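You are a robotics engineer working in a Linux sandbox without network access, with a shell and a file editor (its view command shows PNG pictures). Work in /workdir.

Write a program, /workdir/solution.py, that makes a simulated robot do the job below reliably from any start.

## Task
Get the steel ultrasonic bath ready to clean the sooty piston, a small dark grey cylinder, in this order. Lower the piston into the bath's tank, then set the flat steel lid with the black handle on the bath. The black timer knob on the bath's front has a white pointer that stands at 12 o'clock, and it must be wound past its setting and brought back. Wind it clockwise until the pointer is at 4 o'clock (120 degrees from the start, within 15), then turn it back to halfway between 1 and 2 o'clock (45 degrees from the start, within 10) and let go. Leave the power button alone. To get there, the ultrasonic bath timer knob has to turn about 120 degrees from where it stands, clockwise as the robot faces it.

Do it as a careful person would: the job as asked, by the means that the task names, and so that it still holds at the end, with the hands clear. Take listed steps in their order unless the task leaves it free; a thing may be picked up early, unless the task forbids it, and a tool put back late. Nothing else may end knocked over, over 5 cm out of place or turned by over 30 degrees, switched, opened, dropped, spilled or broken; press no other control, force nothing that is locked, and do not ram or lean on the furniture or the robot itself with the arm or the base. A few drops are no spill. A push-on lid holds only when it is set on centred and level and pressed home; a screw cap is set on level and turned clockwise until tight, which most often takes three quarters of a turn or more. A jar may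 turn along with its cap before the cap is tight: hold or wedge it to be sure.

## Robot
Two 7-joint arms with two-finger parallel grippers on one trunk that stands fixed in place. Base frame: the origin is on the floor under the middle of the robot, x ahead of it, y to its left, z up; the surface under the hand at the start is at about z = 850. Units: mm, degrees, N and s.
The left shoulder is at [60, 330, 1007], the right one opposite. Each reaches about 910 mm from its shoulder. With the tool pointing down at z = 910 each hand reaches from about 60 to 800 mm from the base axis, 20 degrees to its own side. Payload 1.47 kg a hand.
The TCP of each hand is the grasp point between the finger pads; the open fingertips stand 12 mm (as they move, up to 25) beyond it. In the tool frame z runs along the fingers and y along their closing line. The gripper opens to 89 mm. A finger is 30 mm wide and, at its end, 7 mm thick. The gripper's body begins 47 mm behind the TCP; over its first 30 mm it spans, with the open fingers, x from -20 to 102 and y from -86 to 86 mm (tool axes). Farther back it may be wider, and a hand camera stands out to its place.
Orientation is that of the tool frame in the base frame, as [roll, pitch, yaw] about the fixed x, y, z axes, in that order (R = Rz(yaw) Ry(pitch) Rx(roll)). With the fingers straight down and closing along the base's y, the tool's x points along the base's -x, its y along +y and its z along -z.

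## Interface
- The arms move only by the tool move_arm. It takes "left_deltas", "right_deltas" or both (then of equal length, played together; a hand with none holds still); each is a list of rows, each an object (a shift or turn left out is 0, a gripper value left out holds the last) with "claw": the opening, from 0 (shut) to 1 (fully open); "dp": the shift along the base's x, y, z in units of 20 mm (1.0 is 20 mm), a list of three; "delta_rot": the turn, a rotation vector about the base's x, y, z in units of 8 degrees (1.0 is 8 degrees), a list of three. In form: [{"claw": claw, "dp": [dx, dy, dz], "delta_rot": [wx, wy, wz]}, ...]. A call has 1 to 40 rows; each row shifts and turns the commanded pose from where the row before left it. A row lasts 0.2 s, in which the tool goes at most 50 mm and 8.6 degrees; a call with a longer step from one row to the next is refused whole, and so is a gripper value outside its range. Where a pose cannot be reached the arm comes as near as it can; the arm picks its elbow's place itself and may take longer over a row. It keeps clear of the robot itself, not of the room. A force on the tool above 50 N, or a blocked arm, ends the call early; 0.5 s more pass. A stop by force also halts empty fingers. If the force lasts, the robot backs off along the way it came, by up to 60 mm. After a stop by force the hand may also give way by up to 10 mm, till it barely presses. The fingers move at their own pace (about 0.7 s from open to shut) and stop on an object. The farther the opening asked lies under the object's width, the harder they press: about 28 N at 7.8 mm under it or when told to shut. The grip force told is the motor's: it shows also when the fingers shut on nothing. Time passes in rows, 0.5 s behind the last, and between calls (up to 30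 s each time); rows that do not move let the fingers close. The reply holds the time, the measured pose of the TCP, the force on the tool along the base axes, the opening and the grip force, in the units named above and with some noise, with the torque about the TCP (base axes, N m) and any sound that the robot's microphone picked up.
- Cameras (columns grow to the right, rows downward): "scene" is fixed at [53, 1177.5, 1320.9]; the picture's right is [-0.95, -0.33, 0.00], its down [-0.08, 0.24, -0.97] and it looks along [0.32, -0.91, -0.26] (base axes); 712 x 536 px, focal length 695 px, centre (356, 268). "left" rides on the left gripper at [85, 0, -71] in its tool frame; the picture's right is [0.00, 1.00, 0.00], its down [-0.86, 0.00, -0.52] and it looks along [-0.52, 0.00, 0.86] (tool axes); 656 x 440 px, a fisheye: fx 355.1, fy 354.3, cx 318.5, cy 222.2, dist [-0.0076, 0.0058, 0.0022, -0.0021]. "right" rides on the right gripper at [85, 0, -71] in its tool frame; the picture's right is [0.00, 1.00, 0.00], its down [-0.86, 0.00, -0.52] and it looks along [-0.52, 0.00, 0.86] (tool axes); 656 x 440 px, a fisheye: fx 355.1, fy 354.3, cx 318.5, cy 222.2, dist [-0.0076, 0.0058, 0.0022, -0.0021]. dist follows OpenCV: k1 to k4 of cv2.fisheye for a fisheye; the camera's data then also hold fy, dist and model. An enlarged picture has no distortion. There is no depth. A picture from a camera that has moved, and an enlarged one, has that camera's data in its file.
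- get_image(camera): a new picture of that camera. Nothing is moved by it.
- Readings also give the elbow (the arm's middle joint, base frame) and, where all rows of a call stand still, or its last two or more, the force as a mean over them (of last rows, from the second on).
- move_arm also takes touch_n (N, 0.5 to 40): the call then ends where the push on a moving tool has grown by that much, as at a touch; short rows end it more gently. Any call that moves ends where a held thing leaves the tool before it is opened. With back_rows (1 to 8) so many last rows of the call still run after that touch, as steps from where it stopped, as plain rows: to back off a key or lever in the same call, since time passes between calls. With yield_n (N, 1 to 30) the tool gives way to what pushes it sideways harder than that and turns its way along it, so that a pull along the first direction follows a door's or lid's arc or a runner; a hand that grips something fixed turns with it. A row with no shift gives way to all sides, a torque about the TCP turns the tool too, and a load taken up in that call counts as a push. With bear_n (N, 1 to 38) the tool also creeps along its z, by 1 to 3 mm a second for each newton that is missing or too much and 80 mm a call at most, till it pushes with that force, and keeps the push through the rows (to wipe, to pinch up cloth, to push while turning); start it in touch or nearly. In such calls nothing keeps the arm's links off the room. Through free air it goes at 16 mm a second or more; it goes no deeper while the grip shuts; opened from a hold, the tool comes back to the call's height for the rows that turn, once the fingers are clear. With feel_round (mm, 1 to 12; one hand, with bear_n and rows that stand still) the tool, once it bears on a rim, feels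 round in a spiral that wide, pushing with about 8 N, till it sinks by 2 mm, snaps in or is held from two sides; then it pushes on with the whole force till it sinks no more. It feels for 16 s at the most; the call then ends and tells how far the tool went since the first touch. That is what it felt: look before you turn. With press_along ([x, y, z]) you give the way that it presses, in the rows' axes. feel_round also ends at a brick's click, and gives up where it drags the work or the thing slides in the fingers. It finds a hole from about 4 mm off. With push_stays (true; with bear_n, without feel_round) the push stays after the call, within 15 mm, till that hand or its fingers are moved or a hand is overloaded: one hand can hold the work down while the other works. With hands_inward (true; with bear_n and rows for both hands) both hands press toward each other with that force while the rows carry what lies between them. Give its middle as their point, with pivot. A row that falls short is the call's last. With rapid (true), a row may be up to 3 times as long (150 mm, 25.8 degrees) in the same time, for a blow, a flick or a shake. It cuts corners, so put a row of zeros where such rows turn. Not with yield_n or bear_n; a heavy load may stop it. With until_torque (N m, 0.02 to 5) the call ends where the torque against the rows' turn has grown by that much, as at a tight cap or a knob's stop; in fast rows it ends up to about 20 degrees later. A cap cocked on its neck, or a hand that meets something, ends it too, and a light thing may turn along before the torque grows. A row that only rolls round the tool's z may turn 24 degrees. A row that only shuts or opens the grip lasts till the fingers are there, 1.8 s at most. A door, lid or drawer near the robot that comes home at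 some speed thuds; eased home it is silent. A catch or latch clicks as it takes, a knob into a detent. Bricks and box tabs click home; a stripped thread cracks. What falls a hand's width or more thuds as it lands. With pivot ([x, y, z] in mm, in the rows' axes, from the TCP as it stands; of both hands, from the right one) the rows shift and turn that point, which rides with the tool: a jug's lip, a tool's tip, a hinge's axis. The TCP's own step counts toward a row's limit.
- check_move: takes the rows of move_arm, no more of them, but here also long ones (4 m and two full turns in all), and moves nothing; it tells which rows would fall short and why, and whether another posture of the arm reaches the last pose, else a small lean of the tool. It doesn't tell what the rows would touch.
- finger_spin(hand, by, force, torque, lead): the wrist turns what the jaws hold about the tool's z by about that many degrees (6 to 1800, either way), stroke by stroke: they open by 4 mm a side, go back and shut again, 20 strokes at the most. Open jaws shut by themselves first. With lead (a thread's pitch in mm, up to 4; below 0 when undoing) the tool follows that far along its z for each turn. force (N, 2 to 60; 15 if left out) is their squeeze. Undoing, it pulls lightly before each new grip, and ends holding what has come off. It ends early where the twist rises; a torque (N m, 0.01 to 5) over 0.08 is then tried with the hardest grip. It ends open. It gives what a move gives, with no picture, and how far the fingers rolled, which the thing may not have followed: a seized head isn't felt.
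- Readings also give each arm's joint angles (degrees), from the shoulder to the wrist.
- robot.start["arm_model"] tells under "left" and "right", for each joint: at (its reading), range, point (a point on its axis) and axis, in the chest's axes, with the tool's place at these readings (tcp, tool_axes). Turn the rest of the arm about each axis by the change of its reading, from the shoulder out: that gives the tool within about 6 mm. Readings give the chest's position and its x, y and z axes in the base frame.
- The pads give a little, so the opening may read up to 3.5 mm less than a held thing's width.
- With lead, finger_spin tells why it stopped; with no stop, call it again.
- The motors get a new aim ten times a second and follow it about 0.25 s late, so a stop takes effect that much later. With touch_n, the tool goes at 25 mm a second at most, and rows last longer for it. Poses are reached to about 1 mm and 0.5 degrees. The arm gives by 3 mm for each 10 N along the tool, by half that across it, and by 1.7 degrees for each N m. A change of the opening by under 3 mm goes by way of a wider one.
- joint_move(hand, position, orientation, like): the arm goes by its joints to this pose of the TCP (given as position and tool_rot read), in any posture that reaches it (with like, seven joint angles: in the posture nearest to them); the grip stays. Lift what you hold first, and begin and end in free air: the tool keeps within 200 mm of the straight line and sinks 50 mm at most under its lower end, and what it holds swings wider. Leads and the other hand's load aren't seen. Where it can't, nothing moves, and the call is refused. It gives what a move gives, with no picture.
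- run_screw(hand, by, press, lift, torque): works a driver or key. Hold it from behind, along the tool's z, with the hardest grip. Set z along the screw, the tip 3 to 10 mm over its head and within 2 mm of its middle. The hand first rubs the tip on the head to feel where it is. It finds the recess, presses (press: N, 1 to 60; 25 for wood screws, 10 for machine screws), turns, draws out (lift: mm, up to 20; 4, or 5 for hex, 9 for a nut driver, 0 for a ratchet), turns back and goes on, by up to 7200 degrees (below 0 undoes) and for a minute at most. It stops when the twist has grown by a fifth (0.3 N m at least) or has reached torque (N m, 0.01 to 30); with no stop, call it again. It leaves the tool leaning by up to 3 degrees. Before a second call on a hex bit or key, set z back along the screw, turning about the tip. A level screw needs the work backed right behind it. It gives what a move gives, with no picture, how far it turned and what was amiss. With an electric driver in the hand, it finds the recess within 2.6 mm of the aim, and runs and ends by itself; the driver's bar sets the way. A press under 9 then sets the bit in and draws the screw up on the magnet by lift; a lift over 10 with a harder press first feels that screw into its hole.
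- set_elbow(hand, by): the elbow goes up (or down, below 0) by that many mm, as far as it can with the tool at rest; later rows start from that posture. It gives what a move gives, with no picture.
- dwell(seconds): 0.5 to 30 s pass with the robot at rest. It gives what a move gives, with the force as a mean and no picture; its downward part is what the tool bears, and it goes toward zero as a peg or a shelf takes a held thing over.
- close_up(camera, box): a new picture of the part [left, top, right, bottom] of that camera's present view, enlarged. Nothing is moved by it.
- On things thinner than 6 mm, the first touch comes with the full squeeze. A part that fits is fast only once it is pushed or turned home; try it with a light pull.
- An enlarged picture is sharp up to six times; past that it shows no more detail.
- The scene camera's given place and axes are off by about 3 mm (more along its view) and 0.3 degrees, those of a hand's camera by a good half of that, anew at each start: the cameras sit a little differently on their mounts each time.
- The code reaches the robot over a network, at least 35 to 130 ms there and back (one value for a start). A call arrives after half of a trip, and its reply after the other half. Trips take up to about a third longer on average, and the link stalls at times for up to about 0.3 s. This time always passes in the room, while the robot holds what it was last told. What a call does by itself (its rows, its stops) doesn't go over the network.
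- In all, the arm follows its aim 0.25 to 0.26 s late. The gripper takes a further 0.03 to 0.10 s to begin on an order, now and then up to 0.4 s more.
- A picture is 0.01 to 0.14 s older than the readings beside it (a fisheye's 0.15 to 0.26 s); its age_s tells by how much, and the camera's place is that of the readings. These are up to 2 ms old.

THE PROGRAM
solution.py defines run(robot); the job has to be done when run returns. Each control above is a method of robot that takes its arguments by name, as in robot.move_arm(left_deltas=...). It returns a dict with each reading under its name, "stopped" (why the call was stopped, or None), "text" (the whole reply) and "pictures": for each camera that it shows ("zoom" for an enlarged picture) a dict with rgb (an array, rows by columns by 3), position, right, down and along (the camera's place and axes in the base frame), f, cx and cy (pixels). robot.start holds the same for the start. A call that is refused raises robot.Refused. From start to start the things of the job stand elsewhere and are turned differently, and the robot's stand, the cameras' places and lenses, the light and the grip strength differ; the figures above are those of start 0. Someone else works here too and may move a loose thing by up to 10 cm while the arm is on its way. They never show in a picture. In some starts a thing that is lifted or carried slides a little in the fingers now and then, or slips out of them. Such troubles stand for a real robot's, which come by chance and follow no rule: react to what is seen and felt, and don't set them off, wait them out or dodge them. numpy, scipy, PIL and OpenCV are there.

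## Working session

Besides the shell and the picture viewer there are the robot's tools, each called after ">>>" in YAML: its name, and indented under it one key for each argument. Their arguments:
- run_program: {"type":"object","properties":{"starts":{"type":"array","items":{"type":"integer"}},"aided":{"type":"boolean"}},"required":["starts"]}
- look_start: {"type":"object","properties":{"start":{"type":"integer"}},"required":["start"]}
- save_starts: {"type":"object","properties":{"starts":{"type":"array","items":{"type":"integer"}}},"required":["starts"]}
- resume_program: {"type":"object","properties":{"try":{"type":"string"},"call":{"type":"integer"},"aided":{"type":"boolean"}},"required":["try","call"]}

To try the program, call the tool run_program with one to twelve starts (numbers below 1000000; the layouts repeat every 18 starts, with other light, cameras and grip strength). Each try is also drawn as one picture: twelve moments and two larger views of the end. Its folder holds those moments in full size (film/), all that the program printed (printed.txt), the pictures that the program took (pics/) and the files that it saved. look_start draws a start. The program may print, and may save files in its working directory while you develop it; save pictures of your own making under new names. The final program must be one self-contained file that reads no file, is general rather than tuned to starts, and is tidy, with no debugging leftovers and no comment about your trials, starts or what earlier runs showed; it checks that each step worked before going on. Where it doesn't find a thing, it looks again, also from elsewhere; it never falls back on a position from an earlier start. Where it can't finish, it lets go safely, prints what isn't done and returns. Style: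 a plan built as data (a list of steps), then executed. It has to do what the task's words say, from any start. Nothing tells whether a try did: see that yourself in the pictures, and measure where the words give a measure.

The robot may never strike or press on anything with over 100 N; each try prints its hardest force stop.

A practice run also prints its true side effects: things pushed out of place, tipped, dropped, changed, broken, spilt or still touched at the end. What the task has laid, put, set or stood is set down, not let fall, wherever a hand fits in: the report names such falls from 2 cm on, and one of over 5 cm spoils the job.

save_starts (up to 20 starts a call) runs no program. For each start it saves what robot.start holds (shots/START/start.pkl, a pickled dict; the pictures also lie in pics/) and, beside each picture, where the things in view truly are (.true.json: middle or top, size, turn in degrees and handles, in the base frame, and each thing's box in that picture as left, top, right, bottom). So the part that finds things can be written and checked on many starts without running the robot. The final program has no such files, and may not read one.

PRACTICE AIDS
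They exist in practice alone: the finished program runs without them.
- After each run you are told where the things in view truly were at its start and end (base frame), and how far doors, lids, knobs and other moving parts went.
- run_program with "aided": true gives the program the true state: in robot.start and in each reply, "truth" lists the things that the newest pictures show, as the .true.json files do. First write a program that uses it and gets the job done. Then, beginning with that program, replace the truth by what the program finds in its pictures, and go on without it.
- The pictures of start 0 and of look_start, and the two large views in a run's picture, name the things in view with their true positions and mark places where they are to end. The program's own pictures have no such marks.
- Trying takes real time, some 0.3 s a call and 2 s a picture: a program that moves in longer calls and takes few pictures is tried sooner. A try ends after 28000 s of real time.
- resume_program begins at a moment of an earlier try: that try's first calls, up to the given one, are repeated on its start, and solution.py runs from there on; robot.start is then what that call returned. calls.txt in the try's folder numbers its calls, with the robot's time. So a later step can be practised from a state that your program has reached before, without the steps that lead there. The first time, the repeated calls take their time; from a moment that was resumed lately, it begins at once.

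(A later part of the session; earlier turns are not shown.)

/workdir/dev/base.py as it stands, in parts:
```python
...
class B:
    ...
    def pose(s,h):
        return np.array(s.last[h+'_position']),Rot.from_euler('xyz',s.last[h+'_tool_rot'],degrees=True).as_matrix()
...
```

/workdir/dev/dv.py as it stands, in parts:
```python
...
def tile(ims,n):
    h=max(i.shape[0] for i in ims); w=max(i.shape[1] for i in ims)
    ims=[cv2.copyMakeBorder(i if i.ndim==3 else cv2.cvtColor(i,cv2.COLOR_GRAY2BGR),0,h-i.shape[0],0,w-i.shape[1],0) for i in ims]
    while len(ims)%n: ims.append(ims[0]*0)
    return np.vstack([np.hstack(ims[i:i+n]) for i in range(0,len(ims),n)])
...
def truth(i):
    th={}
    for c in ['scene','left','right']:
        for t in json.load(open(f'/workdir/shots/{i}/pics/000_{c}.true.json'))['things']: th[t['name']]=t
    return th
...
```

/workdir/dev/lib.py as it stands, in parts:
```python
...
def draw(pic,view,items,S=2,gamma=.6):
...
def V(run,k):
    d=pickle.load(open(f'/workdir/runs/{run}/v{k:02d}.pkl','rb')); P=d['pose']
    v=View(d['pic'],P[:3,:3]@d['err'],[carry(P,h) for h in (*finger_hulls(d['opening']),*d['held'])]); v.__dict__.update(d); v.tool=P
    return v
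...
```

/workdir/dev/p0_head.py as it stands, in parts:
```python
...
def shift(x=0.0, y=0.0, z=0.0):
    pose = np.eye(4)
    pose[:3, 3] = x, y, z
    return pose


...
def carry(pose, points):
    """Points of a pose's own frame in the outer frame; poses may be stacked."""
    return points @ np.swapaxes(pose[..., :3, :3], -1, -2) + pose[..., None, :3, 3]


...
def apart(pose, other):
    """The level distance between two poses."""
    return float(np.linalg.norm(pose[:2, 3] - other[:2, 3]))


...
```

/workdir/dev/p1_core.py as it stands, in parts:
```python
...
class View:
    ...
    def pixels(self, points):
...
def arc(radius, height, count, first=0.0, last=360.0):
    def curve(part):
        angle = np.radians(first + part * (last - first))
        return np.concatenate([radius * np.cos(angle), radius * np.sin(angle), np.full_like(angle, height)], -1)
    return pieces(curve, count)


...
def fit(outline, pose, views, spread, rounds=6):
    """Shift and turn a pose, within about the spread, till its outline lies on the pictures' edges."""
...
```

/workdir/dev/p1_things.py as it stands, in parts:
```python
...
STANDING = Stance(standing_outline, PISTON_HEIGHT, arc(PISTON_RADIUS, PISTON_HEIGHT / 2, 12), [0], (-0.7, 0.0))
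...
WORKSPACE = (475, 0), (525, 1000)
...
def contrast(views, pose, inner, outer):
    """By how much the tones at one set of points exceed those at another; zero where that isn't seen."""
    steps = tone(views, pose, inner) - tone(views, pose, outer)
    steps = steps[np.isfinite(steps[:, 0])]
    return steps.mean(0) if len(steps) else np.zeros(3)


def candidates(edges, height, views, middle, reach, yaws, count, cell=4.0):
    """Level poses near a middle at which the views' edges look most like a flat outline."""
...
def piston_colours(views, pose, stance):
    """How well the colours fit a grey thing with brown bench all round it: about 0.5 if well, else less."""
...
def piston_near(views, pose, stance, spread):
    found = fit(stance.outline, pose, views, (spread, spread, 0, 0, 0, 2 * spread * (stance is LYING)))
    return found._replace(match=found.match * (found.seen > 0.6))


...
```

>>> run_program:
  starts: [0,1,3,4,6,17]
  aided: true

```text
start 0: the program ran to its end; ended at 178 s after 88 calls; force stops 0; side effects: none; picture: runs/010_start0/film.png
truly, at the start (base frame, mm): sooty piston middle [229.0, 7.0, 873.0], turned 47.0 degrees; bath lid middle [325.0, 492.0, 866.0], turned -105.0 degrees; ultrasonic bath middle [650.0, 160.0, 940.0], turned -90.0 degrees; ultrasonic bath timer knob middle [553.0, 126.0, 882.0], turned to 0.0 degrees (shut 0.0, open 270.0); degreaser bottle trigger middle [640.0, 9.0, 1030.0], turned to -0.0 degrees (shut 0.0, open 20.0); new spark plug middle [510.0, -30.0, 894.0], turned -90.0 degrees; brass jet block middle [350.0, -180.0, 858.0], turned -90.0 degrees; spark plug stand middle [510.0, -30.0, 861.0], turned -90.0 degrees; new air filter middle [500.0, -200.0, 877.0], turned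 -86.0 degrees; ultrasonic bath power button middle [559.0, 65.0, 876.0], slid to -0.0 (shut 0.0, open 2.0); degreaser bottle middle [650.0, -20.0, 962.0], turned -70.0 degrees
truly, at the end (base frame, mm): bath lid middle [652.0, 159.0, 1046.0], turned -90.0 degrees; ultrasonic bath middle [649.0, 160.0, 940.0], turned -90.0 degrees; ultrasonic bath timer knob middle [553.0, 126.0, 882.0], turned to 42.1 degrees (shut 0.0, open 270.0); degreaser bottle trigger middle [640.0, 9.0, 1030.0], turned to -0.0 degrees (shut 0.0, open 20.0); ultrasonic bath power button middle [559.0, 65.0, 876.0], slid to -0.0 (shut 0.0, open 2.0); new spark plug middle [510.0, -30.0, 894.0], turned -90.0 degrees; spark plug stand middle [510.0, -30.0, 861.0], turned -90.0 degrees; degreaser bottle middle [650.0, -20.0, 962.0], turned -70.0 degrees; spare sprocket middle [350.0, -650.0, 852.0], turned -90.0 degrees; sponge middle [350.0, -500.0, 866.0]; spindle nut middle [648.0, 316.0, 859.0], turned 170.0 degrees; brass jet block middle [350.0, -180.0, 858.0], turned -90.0 degrees; new air filter middle [500.0, -200.0, 877.0], turned -86.0 degrees
truly, parts that move: ultrasonic bath timer knob turns from 0 (shut) to 270 (open) degrees: 0 at the start, 0 to 119.7 on the way, 42.1 at the end; degreaser bottle trigger turns from 0 (shut) to 20 (open) degrees: -0 at the start, -0 to -0 on the way, -0 at the end; ultrasonic bath power button slides from 0 (shut) to 2 (open) mm: -0 at the start, -0 to -0 on the way, -0 at the end; bottom third small-parts cabinet drawer slides from 0 (shut) to 125 (open) mm: 0 at the start, 0 to 0 on the way, 0 at the end; bottom second small-parts cabinet drawer slides from 0 (shut) to 125 (open) mm: 0 at the start, 0 to 0 on the way, 0 at the end; bottom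 right small-parts cabinet drawer slides from 0 (shut) to 125 (open) mm: 0 at the start, 0 to 0 on the way, 0 at the end; kitchen scale tare button slides from 0 (shut) to 2 (open) mm: -0 at the start, -0 to -0 on the way, -0 at the end; vice jaw slides from 0 (shut) to 80 (open) mm: 0 at the start, 0 to 0 on the way, 0 at the end
Done: the piston is in the tank, the lid is on and the timer is set.
t 177.5 [-1, 118, 121, 44]

start 1: the program ran to its end; ended at 361 s after 202 calls; force stops 0; side effects: none; picture: runs/010_start1/film.png
truly, at the start (base frame, mm): sooty piston middle [279.0, -201.0, 873.0], turned 35.0 degrees; bath lid middle [330.0, 341.0, 866.0], turned -171.0 degrees; ultrasonic bath middle [650.0, 160.0, 940.0], turned -90.0 degrees; ultrasonic bath timer knob middle [553.0, 126.0, 882.0], turned to 0.0 degrees (shut 0.0, open 270.0); degreaser bottle trigger middle [640.0, 9.0, 1030.0], turned to -0.0 degrees (shut 0.0, open 20.0); new spark plug middle [510.0, -30.0, 894.0], turned -90.0 degrees; spark plug stand middle [510.0, -30.0, 861.0], turned -90.0 degrees; brass jet block middle [350.0, -180.0, 858.0], turned -90.0 degrees; new air filter middle [500.0, -200.0, 877.0], turned -86.0 degrees; degreaser bottle middle [650.0, -20.0, 962.0], turned -70.0 degrees; measuring jug middle [650.0, -220.0, 922.0], turned -70.0 degrees
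truly, at the end (base frame, mm): sooty piston middle [401.0, -242.0, 873.0], turned 15.0 degrees; bath lid middle [330.0, 341.0, 866.0], turned -171.0 degrees; ultrasonic bath middle [650.0, 160.0, 940.0], turned -90.0 degrees; ultrasonic bath timer knob middle [553.0, 126.0, 882.0], turned to 0.0 degrees (shut 0.0, open 270.0); vice jaw middle [240.0, 730.0, 920.0], slid to 0.0 (shut 0.0, open 80.0); spare sprocket middle [350.0, -650.0, 852.0], turned -90.0 degrees; vice screw bar middle [165.0, 730.0, 896.0], turned to 0.0 degrees (shut 0.0, open 200.0); sponge middle [350.0, -500.0, 866.0]
truly, parts that move: ultrasonic bath timer knob turns from 0 (shut) to 270 (open) degrees: 0 at the start, 0 to 0 on the way, 0 at the end; degreaser bottle trigger turns from 0 (shut) to 20 (open) degrees: -0 at the start, -0 to -0 on the way, -0 at the end; ultrasonic bath power button slides from 0 (shut) to 2 (open) mm: -0 at the start, -0 to -0 on the way, -0 at the end; vice jaw slides from 0 (shut) to 80 (open) mm: 0 at the start, 0 to 0 on the way, 0 at the end; vice screw bar turns from 0 (shut) to 200 (open) degrees: 0 at the start, 0 to 0 on the way, 0 at the end; bottom left small-parts cabinet drawer slides from 0 (shut) to 125 (open) mm: 0 at the start, 0 to 0 on the way, 0 at the end; third left small-parts cabinet drawer slides from 0 (shut) to 125 (open) mm: 0 at the start, 0 to 0 on the way, 0 at the end; bench grinder wheels turns from 0 (shut) to 180 (open) degrees: 0 at the start, 0 to 0 on the way, 0 at the end
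Could not pick up the piston: it slipped out of the left hand.
Could not pick up the piston: the piston is not where it was seen.
Could not find the piston: it is not to be seen from any side.
Could not find the piston: it is not to be seen from any side.
Could not find the piston: it is not to be seen from any side.
Could not find the piston: it is not to be seen from any side.
Could not find the piston: it is not to be seen from any side.
Not done: find the piston; pick up the piston; lower the piston into the tank; look into the tank; see the piston in the tank; find the lid; pick up the lid; set the lid on the bath; see the lid square on the bath; face the timer knob; wind the knob to 4 o'clock; turn the knob back to its setting; take the hand away.
t 360.7 None

start 3: the program ran to its end; ended at 189 s after 97 calls; force stops 0; side effects: none; picture: runs/010_start3/film.png
truly, at the start (base frame, mm): sooty piston middle [529.0, -73.0, 873.0], turned 54.0 degrees; bath lid middle [560.0, 333.0, 866.0], turned 19.0 degrees; ultrasonic bath middle [750.0, 60.0, 940.0], turned -90.0 degrees; ultrasonic bath timer knob middle [653.0, 26.0, 882.0], turned to 0.0 degrees (shut 0.0, open 270.0); brass jet block middle [450.0, -280.0, 858.0], turned -90.0 degrees; new spark plug middle [610.0, -130.0, 894.0], turned -90.0 degrees; degreaser bottle trigger middle [740.0, -91.0, 1030.0], turned to -0.0 degrees (shut 0.0, open 20.0); new air filter middle [600.0, -300.0, 877.0], turned -86.0 degrees
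truly, at the end (base frame, mm): bath lid middle [749.0, 56.0, 1046.0], turned 89.0 degrees; ultrasonic bath middle [749.0, 60.0, 940.0], turned -90.0 degrees; ultrasonic bath timer knob middle [653.0, 26.0, 882.0], turned to 43.3 degrees (shut 0.0, open 270.0); degreaser bottle trigger middle [740.0, -91.0, 1030.0], turned to -0.0 degrees (shut 0.0, open 20.0); ultrasonic bath power button middle [659.0, -35.0, 876.0], slid to -0.0 (shut 0.0, open 2.0); new spark plug middle [610.0, -130.0, 894.0], turned -90.0 degrees; spark plug stand middle [610.0, -130.0, 861.0], turned -90.0 degrees; degreaser bottle middle [750.0, -120.0, 962.0], turned -70.0 degrees; sponge middle [450.0, -600.0, 866.0]; spindle nut middle [748.0, 216.0, 859.0], turned 170.0 degrees; brass jet block middle [450.0, -280.0, 858.0], turned -90.0 degrees; new air filter middle [600.0, -300.0, 877.0], turned -86.0 degrees; spare sprocket middle [450.0, -750.0, 852.0], turned -90.0 degrees
truly, parts that move: ultrasonic bath timer knob turns from 0 (shut) to 270 (open) degrees: 0 at the start, 0 to 119.5 on the way, 43.3 at the end; degreaser bottle trigger turns from 0 (shut) to 20 (open) degrees: -0 at the start, -0 to -0 on the way, -0 at the end; ultrasonic bath power button slides from 0 (shut) to 2 (open) mm: -0 at the start, -0 to -0 on the way, -0 at the end; kitchen scale tare button slides from 0 (shut) to 2 (open) mm: -0 at the start, -0 to -0 on the way, -0 at the end; bottom third small-parts cabinet drawer slides from 0 (shut) to 125 (open) mm: 0 at the start, 0 to 0 on the way, 0 at the end; bottom second small-parts cabinet drawer slides from 0 (shut) to 125 (open) mm: 0 at the start, 0 to 0 on the way, 0 at the end; bottom right small-parts cabinet drawer slides from 0 (shut) to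 125 (open) mm: 0 at the start, 0 to 0 on the way, 0 at the end; vice jaw slides from 0 (shut) to 80 (open) mm: 0 at the start, 0 to 0 on the way, 0 at the end
Done: the piston is in the tank, the lid is on and the timer is set.
t 189.2 [-1, 120, 120, 54, 45]

start 4: the program ran to its end; ended at 217 s after 109 calls; force stops 0; side effects: none; picture: runs/010_start4/film.png
truly, at the start (base frame, mm): sooty piston middle [544.0, -146.0, 873.0], turned 86.0 degrees; bath lid middle [476.0, 157.0, 866.0], turned -12.0 degrees; ultrasonic bath middle [749.0, -40.0, 940.0], turned -90.0 degrees; ultrasonic bath timer knob middle [653.0, -74.0, 882.0], turned to 0.0 degrees (shut 0.0, open 270.0); brass jet block middle [450.0, -380.0, 858.0], turned -90.0 degrees; new spark plug middle [610.0, -230.0, 894.0], turned -90.0 degrees
truly, at the end (base frame, mm): bath lid middle [751.0, -42.0, 1046.0], turned -89.0 degrees; ultrasonic bath middle [749.0, -41.0, 940.0], turned -90.0 degrees; ultrasonic bath timer knob middle [653.0, -74.0, 882.0], turned to 43.6 degrees (shut 0.0, open 270.0); degreaser bottle trigger middle [739.0, -191.0, 1030.0], turned to -0.0 degrees (shut 0.0, open 20.0); ultrasonic bath power button middle [659.0, -135.0, 876.0], slid to -0.0 (shut 0.0, open 2.0); new spark plug middle [610.0, -230.0, 894.0], turned -90.0 degrees; spark plug stand middle [610.0, -230.0, 861.0], turned -90.0 degrees; degreaser bottle middle [750.0, -220.0, 962.0], turned -70.0 degrees; spindle nut middle [748.0, 116.0, 859.0], turned 170.0 degrees; sponge middle [450.0, -700.0, 866.0]; new air filter middle [600.0, -400.0, 877.0], turned -86.0 degrees; brass jet block middle [450.0, -380.0, 858.0], turned -90.0 degrees
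truly, parts that move: ultrasonic bath timer knob turns from 0 (shut) to 270 (open) degrees: 0 at the start, 0 to 116.1 on the way, 43.6 at the end; vice jaw slides from 0 (shut) to 80 (open) mm: 0 at the start, 0 to 0 on the way, 0 at the end; vice screw bar turns from 0 (shut) to 200 (open) degrees: 0 at the start, 0 to 0 on the way, 0 at the end; degreaser bottle trigger turns from 0 (shut) to 20 (open) degrees: -0 at the start, -0 to -0 on the way, -0 at the end; ultrasonic bath power button slides from 0 (shut) to 2 (open) mm: -0 at the start, -0 to -0 on the way, -0 at the end; kitchen scale tare button slides from 0 (shut) to 2 (open) mm: -0 at the start, -0 to -0 on the way, -0 at the end; bottom third small-parts cabinet drawer slides from 0 (shut) to 125 (open) mm: 0 at the start, 0 to 0 on the way, 0 at the end; bottom second small-parts cabinet drawer slides from 0 (shut) to 125 (open) mm: 0 at the start, 0 to 0 on the way, 0 at the end
Could not pick up the lid: the lid is not under the fingers.
Done: the piston is in the tank, the lid is on and the timer is set.
t 216.8 [-2, 117, 116, 45]

start 6: the program ran to its end; ended at 208 s after 108 calls; force stops 0; side effects: none; picture: runs/010_start6/film.png
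truly, at the start (base frame, mm): sooty piston middle [315.0, -278.0, 873.0], turned 21.0 degrees; bath lid middle [389.0, 208.0, 866.0], turned 98.0 degrees; ultrasonic bath middle [650.0, -140.0, 940.0], turned -90.0 degrees; ultrasonic bath timer knob middle [553.0, -174.0, 882.0], turned to 0.0 degrees (shut 0.0, open 270.0); spindle nut middle [648.0, 16.0, 859.0], turned 170.0 degrees; wheel spindle middle [644.0, 110.0, 859.0], turned -88.0 degrees; degreaser bottle trigger middle [640.0, -291.0, 1030.0], turned to -0.0 degrees (shut 0.0, open 20.0); bottom left small-parts cabinet drawer middle [895.0, 45.0, 1299.0], slid to 0.0 (shut 0.0, open 125.0)
truly, at the end (base frame, mm): bath lid middle [649.0, -139.0, 1046.0], turned 90.0 degrees; ultrasonic bath middle [649.0, -140.0, 940.0], turned -90.0 degrees; ultrasonic bath timer knob middle [553.0, -174.0, 882.0], turned to 41.9 degrees (shut 0.0, open 270.0); degreaser bottle trigger middle [640.0, -291.0, 1030.0], turned to -0.0 degrees (shut 0.0, open 20.0); ultrasonic bath power button middle [559.0, -235.0, 876.0], slid to -0.0 (shut 0.0, open 2.0); new spark plug middle [510.0, -330.0, 894.0], turned -90.0 degrees; spark plug stand middle [510.0, -330.0, 861.0], turned -90.0 degrees; degreaser bottle middle [650.0, -320.0, 962.0], turned -70.0 degrees; brass jet block middle [350.0, -480.0, 858.0], turned -90.0 degrees; sponge middle [350.0, -800.0, 866.0]; new air filter middle [500.0, -500.0, 877.0], turned -86.0 degrees; open grease tin middle [510.0, -640.0, 868.0], turned -90.0 degrees
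truly, parts that move: ultrasonic bath timer knob turns from 0 (shut) to 270 (open) degrees: 0 at the start, 0 to 118.5 on the way, 41.9 at the end; degreaser bottle trigger turns from 0 (shut) to 20 (open) degrees: -0 at the start, -0 to -0 on the way, -0 at the end; bottom left small-parts cabinet drawer slides from 0 (shut) to 125 (open) mm: 0 at the start, 0 to 0 on the way, 0 at the end; vice jaw slides from 0 (shut) to 80 (open) mm: 0 at the start, 0 to 0 on the way, 0 at the end; vice screw bar turns from 0 (shut) to 200 (open) degrees: 0 at the start, 0 to 0 on the way, 0 at the end; ultrasonic bath power button slides from 0 (shut) to 2 (open) mm: -0 at the start, -0 to -0 on the way, -0 at the end; bottom third small-parts cabinet drawer slides from 0 (shut) to 125 (open) mm: 0 at the start, 0 to 0 on the way, 0 at the end; bench grinder switch turns from -7 (shut) to 7 (open) degrees: -7 at the start, -7 to -7 on the way, -7 at the end
Could not pick up the piston: it slipped out of the right hand.
Done: the piston is in the tank, the lid is on and the timer is set.
t 208.4 [-1, 118, 118, 42]

start 17: the program ran to its end; ended at 179 s after 91 calls; force stops 0; side effects: none; picture: runs/010_start17/film.png
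truly, at the start (base frame, mm): sooty piston middle [417.0, -189.0, 873.0], turned -8.0 degrees; bath lid middle [479.0, 204.0, 866.0], turned -121.0 degrees; ultrasonic bath middle [749.0, -40.0, 940.0], turned -90.0 degrees; ultrasonic bath timer knob middle [653.0, -74.0, 882.0], turned to 0.0 degrees (shut 0.0, open 270.0)
truly, at the end (base frame, mm): bath lid middle [752.0, -40.0, 1046.0], turned -92.0 degrees; ultrasonic bath middle [749.0, -41.0, 940.0], turned -90.0 degrees; ultrasonic bath timer knob middle [653.0, -74.0, 882.0], turned to 44.5 degrees (shut 0.0, open 270.0); degreaser bottle trigger middle [739.0, -191.0, 1030.0], turned to -0.0 degrees (shut 0.0, open 20.0); ultrasonic bath power button middle [659.0, -135.0, 876.0], slid to -0.0 (shut 0.0, open 2.0); new spark plug middle [610.0, -230.0, 894.0], turned -90.0 degrees; spark plug stand middle [610.0, -230.0, 861.0], turned -90.0 degrees; degreaser bottle middle [750.0, -220.0, 962.0], turned -70.0 degrees; sponge middle [450.0, -700.0, 866.0]; brass jet block middle [450.0, -380.0, 858.0], turned -90.0 degrees; new air filter middle [600.0, -400.0, 877.0], turned -86.0 degrees
truly, parts that move: ultrasonic bath timer knob turns from 0 (shut) to 270 (open) degrees: 0 at the start, 0 to 118.9 on the way, 44.5 at the end; vice jaw slides from 0 (shut) to 80 (open) mm: 0 at the start, 0 to 0 on the way, 0 at the end; vice screw bar turns from 0 (shut) to 200 (open) degrees: 0 at the start, 0 to 0 on the way, 0 at the end; degreaser bottle trigger turns from 0 (shut) to 20 (open) degrees: -0 at the start, -0 to -0 on the way, -0 at the end; ultrasonic bath power button slides from 0 (shut) to 2 (open) mm: -0 at the start, -0 to -0 on the way, -0 at the end; bottom third small-parts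 cabinet drawer slides from 0 (shut) to 125 (open) mm: 0 at the start, 0 to 0 on the way, 0 at the end; bottom second small-parts cabinet drawer slides from 0 (shut) to 125 (open) mm: 0 at the start, 0 to 0 on the way, 0 at the end; bench grinder switch turns from -7 (shut) to 7 (open) degrees: -7 at the start, -7 to -7 on the way, -7 at the end
Done: the piston is in the tank, the lid is on and the timer is set.
t 178.9 [0, 120, 118, 45]
```

```bash
cd /workdir/dev; grep -v -E 'move_|dwell' ../runs/010_start1/log.txt | cut -c1-150 | sed -n 5,45p; grep -H held ../runs/010_*/log.txt | grep -v stopped | cut -c9-; grep -B12 -A3 'not under' ../runs/010_start4/log.txt | cut -c1-150; cat > t10.py <<'E'
from lib import *
ims=[]
for k in range(4,14):
    v=V('010_start1',k); t=v.truth.get('sooty piston')
    if not t: continue
    p=shift(*t['centre'][:2],873.5); f=piston_near([v],p,STANDING,8)
    cs=candidates(STANDING.plan_view,873.5,[v],*WORKSPACE,[0],100,3.)
    print(k,v.step,t['centre'],t['tilt'],'%.2f %.2f'%f[1:],'%.2f'%piston_colours([v],f.pose,STANDING),contrast([v],f.pose,arc(10,12,6),arc(65,-23,8)),[i for i,c in enumerate(cs) if apart(c,p)<10])
    u=v.pixels(p[:3,3]).astype(int).clip(0,(655,439)); im=draw(v.pic,v,[(standing_outline,f.pose,(0,255,0))],S=3)
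    ims.append(cv2.copyMakeBorder(im,180,180,180,180,0)[u[1]*3:u[1]*3+360,u[0]*3:u[0]*3+360].copy())
cv2.imwrite('/tmp/a.png',tile(ims[:8],4))
E
python t10.py
```

```text
# find the bath
    ok cpu 2.9 bath [649.9 159.3] 0.2 thing None 
# find the piston
    ok cpu 1.6 bath [649.9 159.3] 0.2 thing [ 278.8 -200.4  873.5] 
# pick up the piston
     9.6 r joint 0  [ 360.1 -270.3 1149.8] F [-0.5  0.3  0.1] w 88.5 q [ 11 -30   0 115   0  96   0]  
    16.3 l joint 0  [ 279.  -201.1 1139.7] F [-0.6  0.  -0.3] w 88.8 q [66 10  2 80  0 77  0]  
    check every row is in reach
    way left ('piston', 40.0, 0) clear 13.6 cost 0.13
  view 2
    fit standing [ 278.7 -202.1  873.5] yaw 0.0 tilt 0.0 m 0.84 s 1.00
  view 3
    fit standing [ 278.4 -202.6  873.5] yaw 0.0 tilt 0.0 m 0.83 s 1.00
!! it slipped out of the left hand
# find the piston
    36.3 l joint 0  [ 359.7  270.2 1149.3] F [ 0.2 -0.9  0.5] w 88.9 q [ 11 -31   0 115   0  95   0]  
    41.5 r joint 0  [ 301.  -187.9 1220.1] F [-0.3  0.3  0.5] w 88.5 q [ 29 -36   1 108   0 100   0]  
  view 4
    45.0 r joint 0  [ 337.6 -299.5 1219.7] F [ 0.4 -0.1 -0.6] w 88.5 q [  6 -38   0 110   0  98   0]  
  view 5
    49.6 r joint 0  [ 465.1  -92.2 1219.7] F [-0.1  0.1  0.1] w 88.5 q [ 30 -24   0 112   0  59   0]  
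  view 6
    54.2 r joint 0  [ 518.9 -431.5 1220.5] F [ 0.4  0.4 -0.1] w 88.5 q [-12 -14   0  97   0  76   0]  
  view 7
    59.4 r joint 0  [ 219.9 -598.6 1219.5] F [ 0.3 -0.1  0.2] w 88.5 q [-60 -40   0 115   0  86   0]  
  view 8
    64.8 r joint 0  [ 360.  -270.7 1149.9] F [-0.2 -0.7 -0.6] w 88.5 q [ 11 -30   0 115   0  96   0]  
    69.6 l joint 0  [ 337.8  297.8 1220. ] F [-0.3 -0.4  0.6] w 88.9 q [  6 -38   0 110   0  98   0]  
  view 9
    ok cpu 7.2 bath [649.9 159.3] 0.2 thing [ 403.3 -243.9  870. ] lying
# pick up the piston
    77.5 l joint 0  [ 403.9 -244.  1140.1] F [-0.1 -0.1  0.4] w 88.9 q [ 54  36   2  42   8  88 -35]  
    check every row is in reach
    way left ('piston', 40.0, 0) clear 8.5 cost 0.21
  view 10
    fit lying [ 403.2 -245.7  870. ] yaw 6.9 tilt 0.0 m 0.44 s 1.00
!! the piston is not where it was seen
# find the piston
    89.2 l joint 0  [ 359.5  270.4 1150.1] F [-0.4 -0.5  0.5] w 88.9 q [ 11 -30   0 115   0  96 -35]  
    94.5 r joint 0  [ 301.2 -188.3 1220.2] F [0.9 0.4 0.9] w 88.5 q [ 29 -36   1 108   0 100   0]  
  view 11
010_start0/log.txt:    held [-6.9  0.2 21.7] yaw 48.0 tilt 0
010_start0/log.txt:    held [-6.3  0.1 21.7] yaw 109.0 tilt 6
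010_start0/log.txt:    held [ 1.8  0.1 16.1] yaw -105.0 tilt 0
010_start0/log.txt:    held [ 2.1 -0.4 19.9] yaw -90.0 tilt 0
010_start17/log.txt:    held [-8.6  0.3 26.4] yaw -8.0 tilt 0
010_start17/log.txt:    held [-8.9  0.1 27. ] yaw -31.0 tilt 6
010_start17/log.txt:    held [ 5.  -5.2 24.7] yaw -120.0 tilt 0
010_start17/log.txt:    held [ 8.2 -5.1 27.4] yaw -95.0 tilt 10
010_start3/log.txt:    held [-9.9 -0.  25.5] yaw 54.0 tilt 0
010_start3/log.txt:    held [-10.2   0.   26. ] yaw 96.0 tilt 6
010_start3/log.txt:    held [ 1.2  4.  21. ] yaw 18.0 tilt 0
010_start3/log.txt:    held [ 1.9  4.3 21.4] yaw 89.0 tilt 0
010_start4/log.txt:    held [-11.9   0.2  24.8] yaw 86.0 tilt 0
010_start4/log.txt:    held [-11.5   0.5  24.1] yaw 63.0 tilt 6
010_start4/log.txt:    held [-0.7  5.5 22.6] yaw -9.0 tilt 0
010_start4/log.txt:    held [-1.4  5.1 22.7] yaw -89.0 tilt 0
010_start6/log.txt:    held [-9.   0.2 25.2] yaw 4.0 tilt 2
010_start6/log.txt:    held [-9.2 -0.5 24.8] yaw 124.0 tilt 8
010_start6/log.txt:    held [ 3.4 -2.3 24.6] yaw 97.0 tilt 0
010_start6/log.txt:    held [ 2.5 -2.1 24.6] yaw 90.0 tilt 1
    fit lid [443.2 164.8 850. ] yaw 78.2 tilt 0.0 m 0.54 s 1.00
    fit lid [444.8 163.8 851.6] yaw 78.4 tilt 0.6 m 0.57 s 1.00
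    fit lid [446.5 163.5 851.8] yaw 78.4 tilt 0.7 m 0.57 s 1.00
    fit lid [456.8 162.  850. ] yaw 78.2 tilt 0.0 m 0.57 s 1.00
    fit lid [459.  161.  851.3] yaw 78.4 tilt 0.4 m 0.59 s 1.00
    fit lid [460.5 160.7 851.4] yaw 78.4 tilt 0.4 m 0.59 s 1.00
    fit lid [404.2 172.5 851.3] yaw 77.9 tilt 1.3 m 0.45 s 0.96
    fit lid [ 697.3   46.2 1030. ] yaw 87.1 tilt 0.0 m 0.54 s 0.07
    59.5 r move_ 1  [488.9  84.6 981.5] F [0.5 0.7 0.6] w 23.5 q [ 35   9   4 114  33  36  28]  
    60.9 r move_ 4  [472.2 129.1 921.4] F [-0.1 -0.2 -0.3] w 23.5 q [ 42  16   3 114  37  27  26]  
    63.6 r move_ 11 5.0 [477.  150.2 888.3] F [ 0.2  0.6 -0.9] w 23.5 q [ 43  23   5 111  39  23  25]  
  view 9
!! the lid is not under the fingers
    64.8 r dwell 0  [476.8 150.  888.1] F [0.4 0.7 0.4] w 23.5 q [ 43  23   5 111  39  23  25]  
    65.7 r move_ 1  [476.8 150.3 889. ] F [0.2 0.6 0.7] w 35.8 q [ 43  23   5 111  39  24  25]  
    69.3 r move_ 15  [ 397.    12.4 1140.4] F [ 0.1 -0.3 -0.6] w 35.8 q [ 37 -19   0 118  25  58  40]  
4 find the piston [401.0, -242.0, 873.0] 180 0.72 1.00 -0.57 [-1.14 -0.18  0.06] [0]
5 find the piston [401.0, -242.0, 873.0] 180 0.99 1.00 -0.36 [-0.98 -0.12  0.08] [0]
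6 find the piston [401.0, -242.0, 873.0] 180 0.82 1.00 -0.12 [-1.01 -0.28  0.01] [0]
7 find the piston [401.0, -242.0, 873.0] 180 0.90 0.68 -0.59 [-1.18 -0.26  0.01] [0]
8 find the piston [401.0, -242.0, 873.0] 180 0.81 0.79 0.19 [-0.34 -0.17  0.05] [0]
9 find the piston [401.0, -242.0, 873.0] 180 0.88 0.77 0.20 [-0.57 -0.14  0.03] [2]
10 pick up the piston [401.0, -242.0, 873.0] 180 0.81 1.00 -0.29 [-0.95 -0.17  0.07] [0]
11 find the piston [401.0, -242.0, 873.0] 180 0.77 1.00 -0.65 [-1.15 -0.15  0.07] [0]
12 find the piston [401.0, -242.0, 873.0] 180 0.98 1.00 -0.33 [-0.97 -0.13  0.07] [0]
13 find the piston [401.0, -242.0, 873.0] 180 0.84 1.00 -0.05 [-1.01 -0.31  0.  ] [0]
```

View /tmp/a.png

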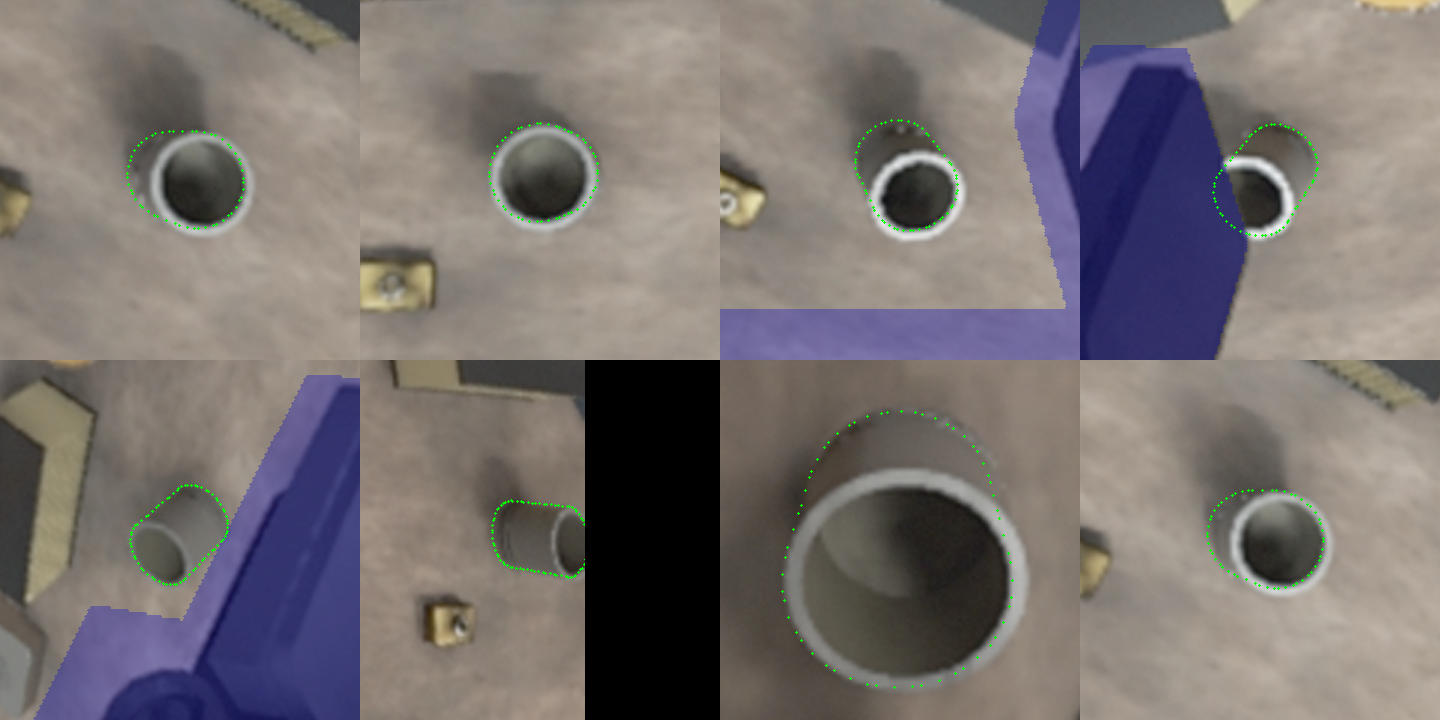

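```bash
cd /workdir/dev; grep -A12 '# set the lid' ../runs/010_start17/log.txt | cut -c1-150; cat > t10.py <<'E'
from lib import *
ims=[]
for k in (8,9,10,11,12):
    v=V('010_start4',k); t=v.truth.get('bath lid'); print(k,v.step,t['centre'],t['yaw'],t['tilt'])
    if k in (9,12): ims.append(draw(v.pic,v,[(lid_outline,v.thing,(0,255,0))],S=1))
for run in ('010_start17','010_start0','010_start3','010_start4','010_start6'):
  vs=[V(run,k) for k in range(6,17) if os.path.exists(f'/workdir/runs/{run}/v{k:02d}.pkl')]
  v=[v for v in vs if v.step.startswith('set the lid')][0]; v0=[v for v in vs if v.step.startswith('pick up the lid')][-2]
  nominal=v.tool@np.linalg.inv(v0.tool)@v0.thing; t=v.truth['bath lid']
  f0=fit(lid_outline,nominal,[v],(3,3,3,0,0,1)); f=f0
  for _ in range(2): f=fit(lid_outline,f.pose,[v],(4,10,14,14,4,4),8)
  print(run,'nominal %.2f %.2f'%f0[1:],'loose %.2f %.2f'%f[1:],carry(f.pose,np.array([[0,0,15.5]])),Rotation.from_matrix(f.pose[:3,:3]).as_euler('xyz',degrees=True),'true',t['centre'],t['yaw'],t['tilt'])
  if run in ('010_start17','010_start0'): ims.append(draw(v.pic,v,[(lid_outline,nominal,(0,0,255)),(lid_outline,f.pose,(0,255,0))],S=1))
cv2.imwrite('/tmp/a.png',tile(ims[:8],2))
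E
python t10.py
```

```text
# set the lid on the bath
    82.2 l move_ 29  [ 735.1  -12.4 1098.8] F [ 0.3  0.2 -2.5] w 8.0 q [  6  38  37  61 -33  54 129]  
  view 11
    held [ 8.2 -5.1 27.4] yaw -95.0 tilt 10
    84.1 l move_ 6 4 [ 735.3  -12.5 1086.8] F [ 0.7 -0.1 -1.7] w 8.0 q [  6  38  36  63 -33  52 129] stopped in row 6 (left hand): the force on the to
    85.2 l move_ 3  [ 735.5  -12.8 1094.7] F [ 0.3 -0.1 -1.2] w 8.0 q [  6  38  36  61 -33  54 128]  
    87.2 l move_ 7 3 [ 737.7  -38.5 1094.4] F [-0.1  0.3 -1.3] w 8.0 q [ 12  43  35  54 -34  57 129]  
    89.4 l move_ 24 5.0 [ 738.5  -40.  1087.3] F [ 0.6 -1.5 -0.6] w 8.0 q [ 12  43  34  55 -34  56 130] stopped in row 8 (left hand): the force on the
    90.3 l move_ 1  [ 738.7  -39.5 1087. ] F [0.3 0.3 0.6] w 24.2 q [ 12  43  34  55 -34  56 129]  
    91.9 l move_ 5  [ 716.9  -32.3 1120. ] F [ 0.1  0.2 -0.4] w 24.2 q [ 10  37  36  59 -32  58 130]  
    93.8 l move_ 7  [ 630.6  -11.3 1179. ] F [ 0.7  0.2 -0.4] w 24.2 q [  1  17  40  78 -22  56 130]  
    95.0 l move_ 1  [ 630.7  -11.  1179.2] F [ 0.1 -0.5  0.2] w 88.7 q [  1  17  40  78 -22  56 129]  
    ok cpu 0.1 bath [746.7 -42.6] 0.0 thing [478.1 201.6 850. ] 
8 pick up the lid [476.0, 157.0, 866.0] -12.0 0
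9 pick up the lid [461.0, 65.0, 866.0] -10.0 0
10 find the lid [461.0, 64.0, 866.0] -10.0 0
11 pick up the lid [461.0, 64.0, 866.0] -10.0 0
12 pick up the lid [461.0, 64.0, 866.0] -10.0 0
010_start17 nominal 0.33 0.37 loose 0.82 0.37 [[ 742.82  -21.66 1072.52]] [-9.59 -1.52 -4.94] true [746.0, -10.0, 1072.0] -95.0 10
010_start0 nominal 0.97 0.37 loose 1.00 0.33 [[ 652.22  177.56 1070.68]] [ 0.47  0.22 -0.83] true [652.0, 183.0, 1071.0] -90.0 0
010_start3 nominal 0.82 0.35 loose 0.67 0.39 [[ 750.64   78.8  1077.38]] [ 0.45  2.14 -0.61] true [748.0, 81.0, 1075.0] 89.0 0
010_start4 nominal 0.87 0.30 loose 0.66 0.39 [[ 755.02  -29.01 1076.95]] [-0.18  1.86  0.92] true [751.0, -16.0, 1075.0] -89.0 0
010_start6 nominal 0.40 0.37 loose 0.96 0.31 [[ 649.05 -128.   1071.02]] [-0.79  1.31 -0.29] true [649.0, -114.0, 1070.0] 90.0 1
```

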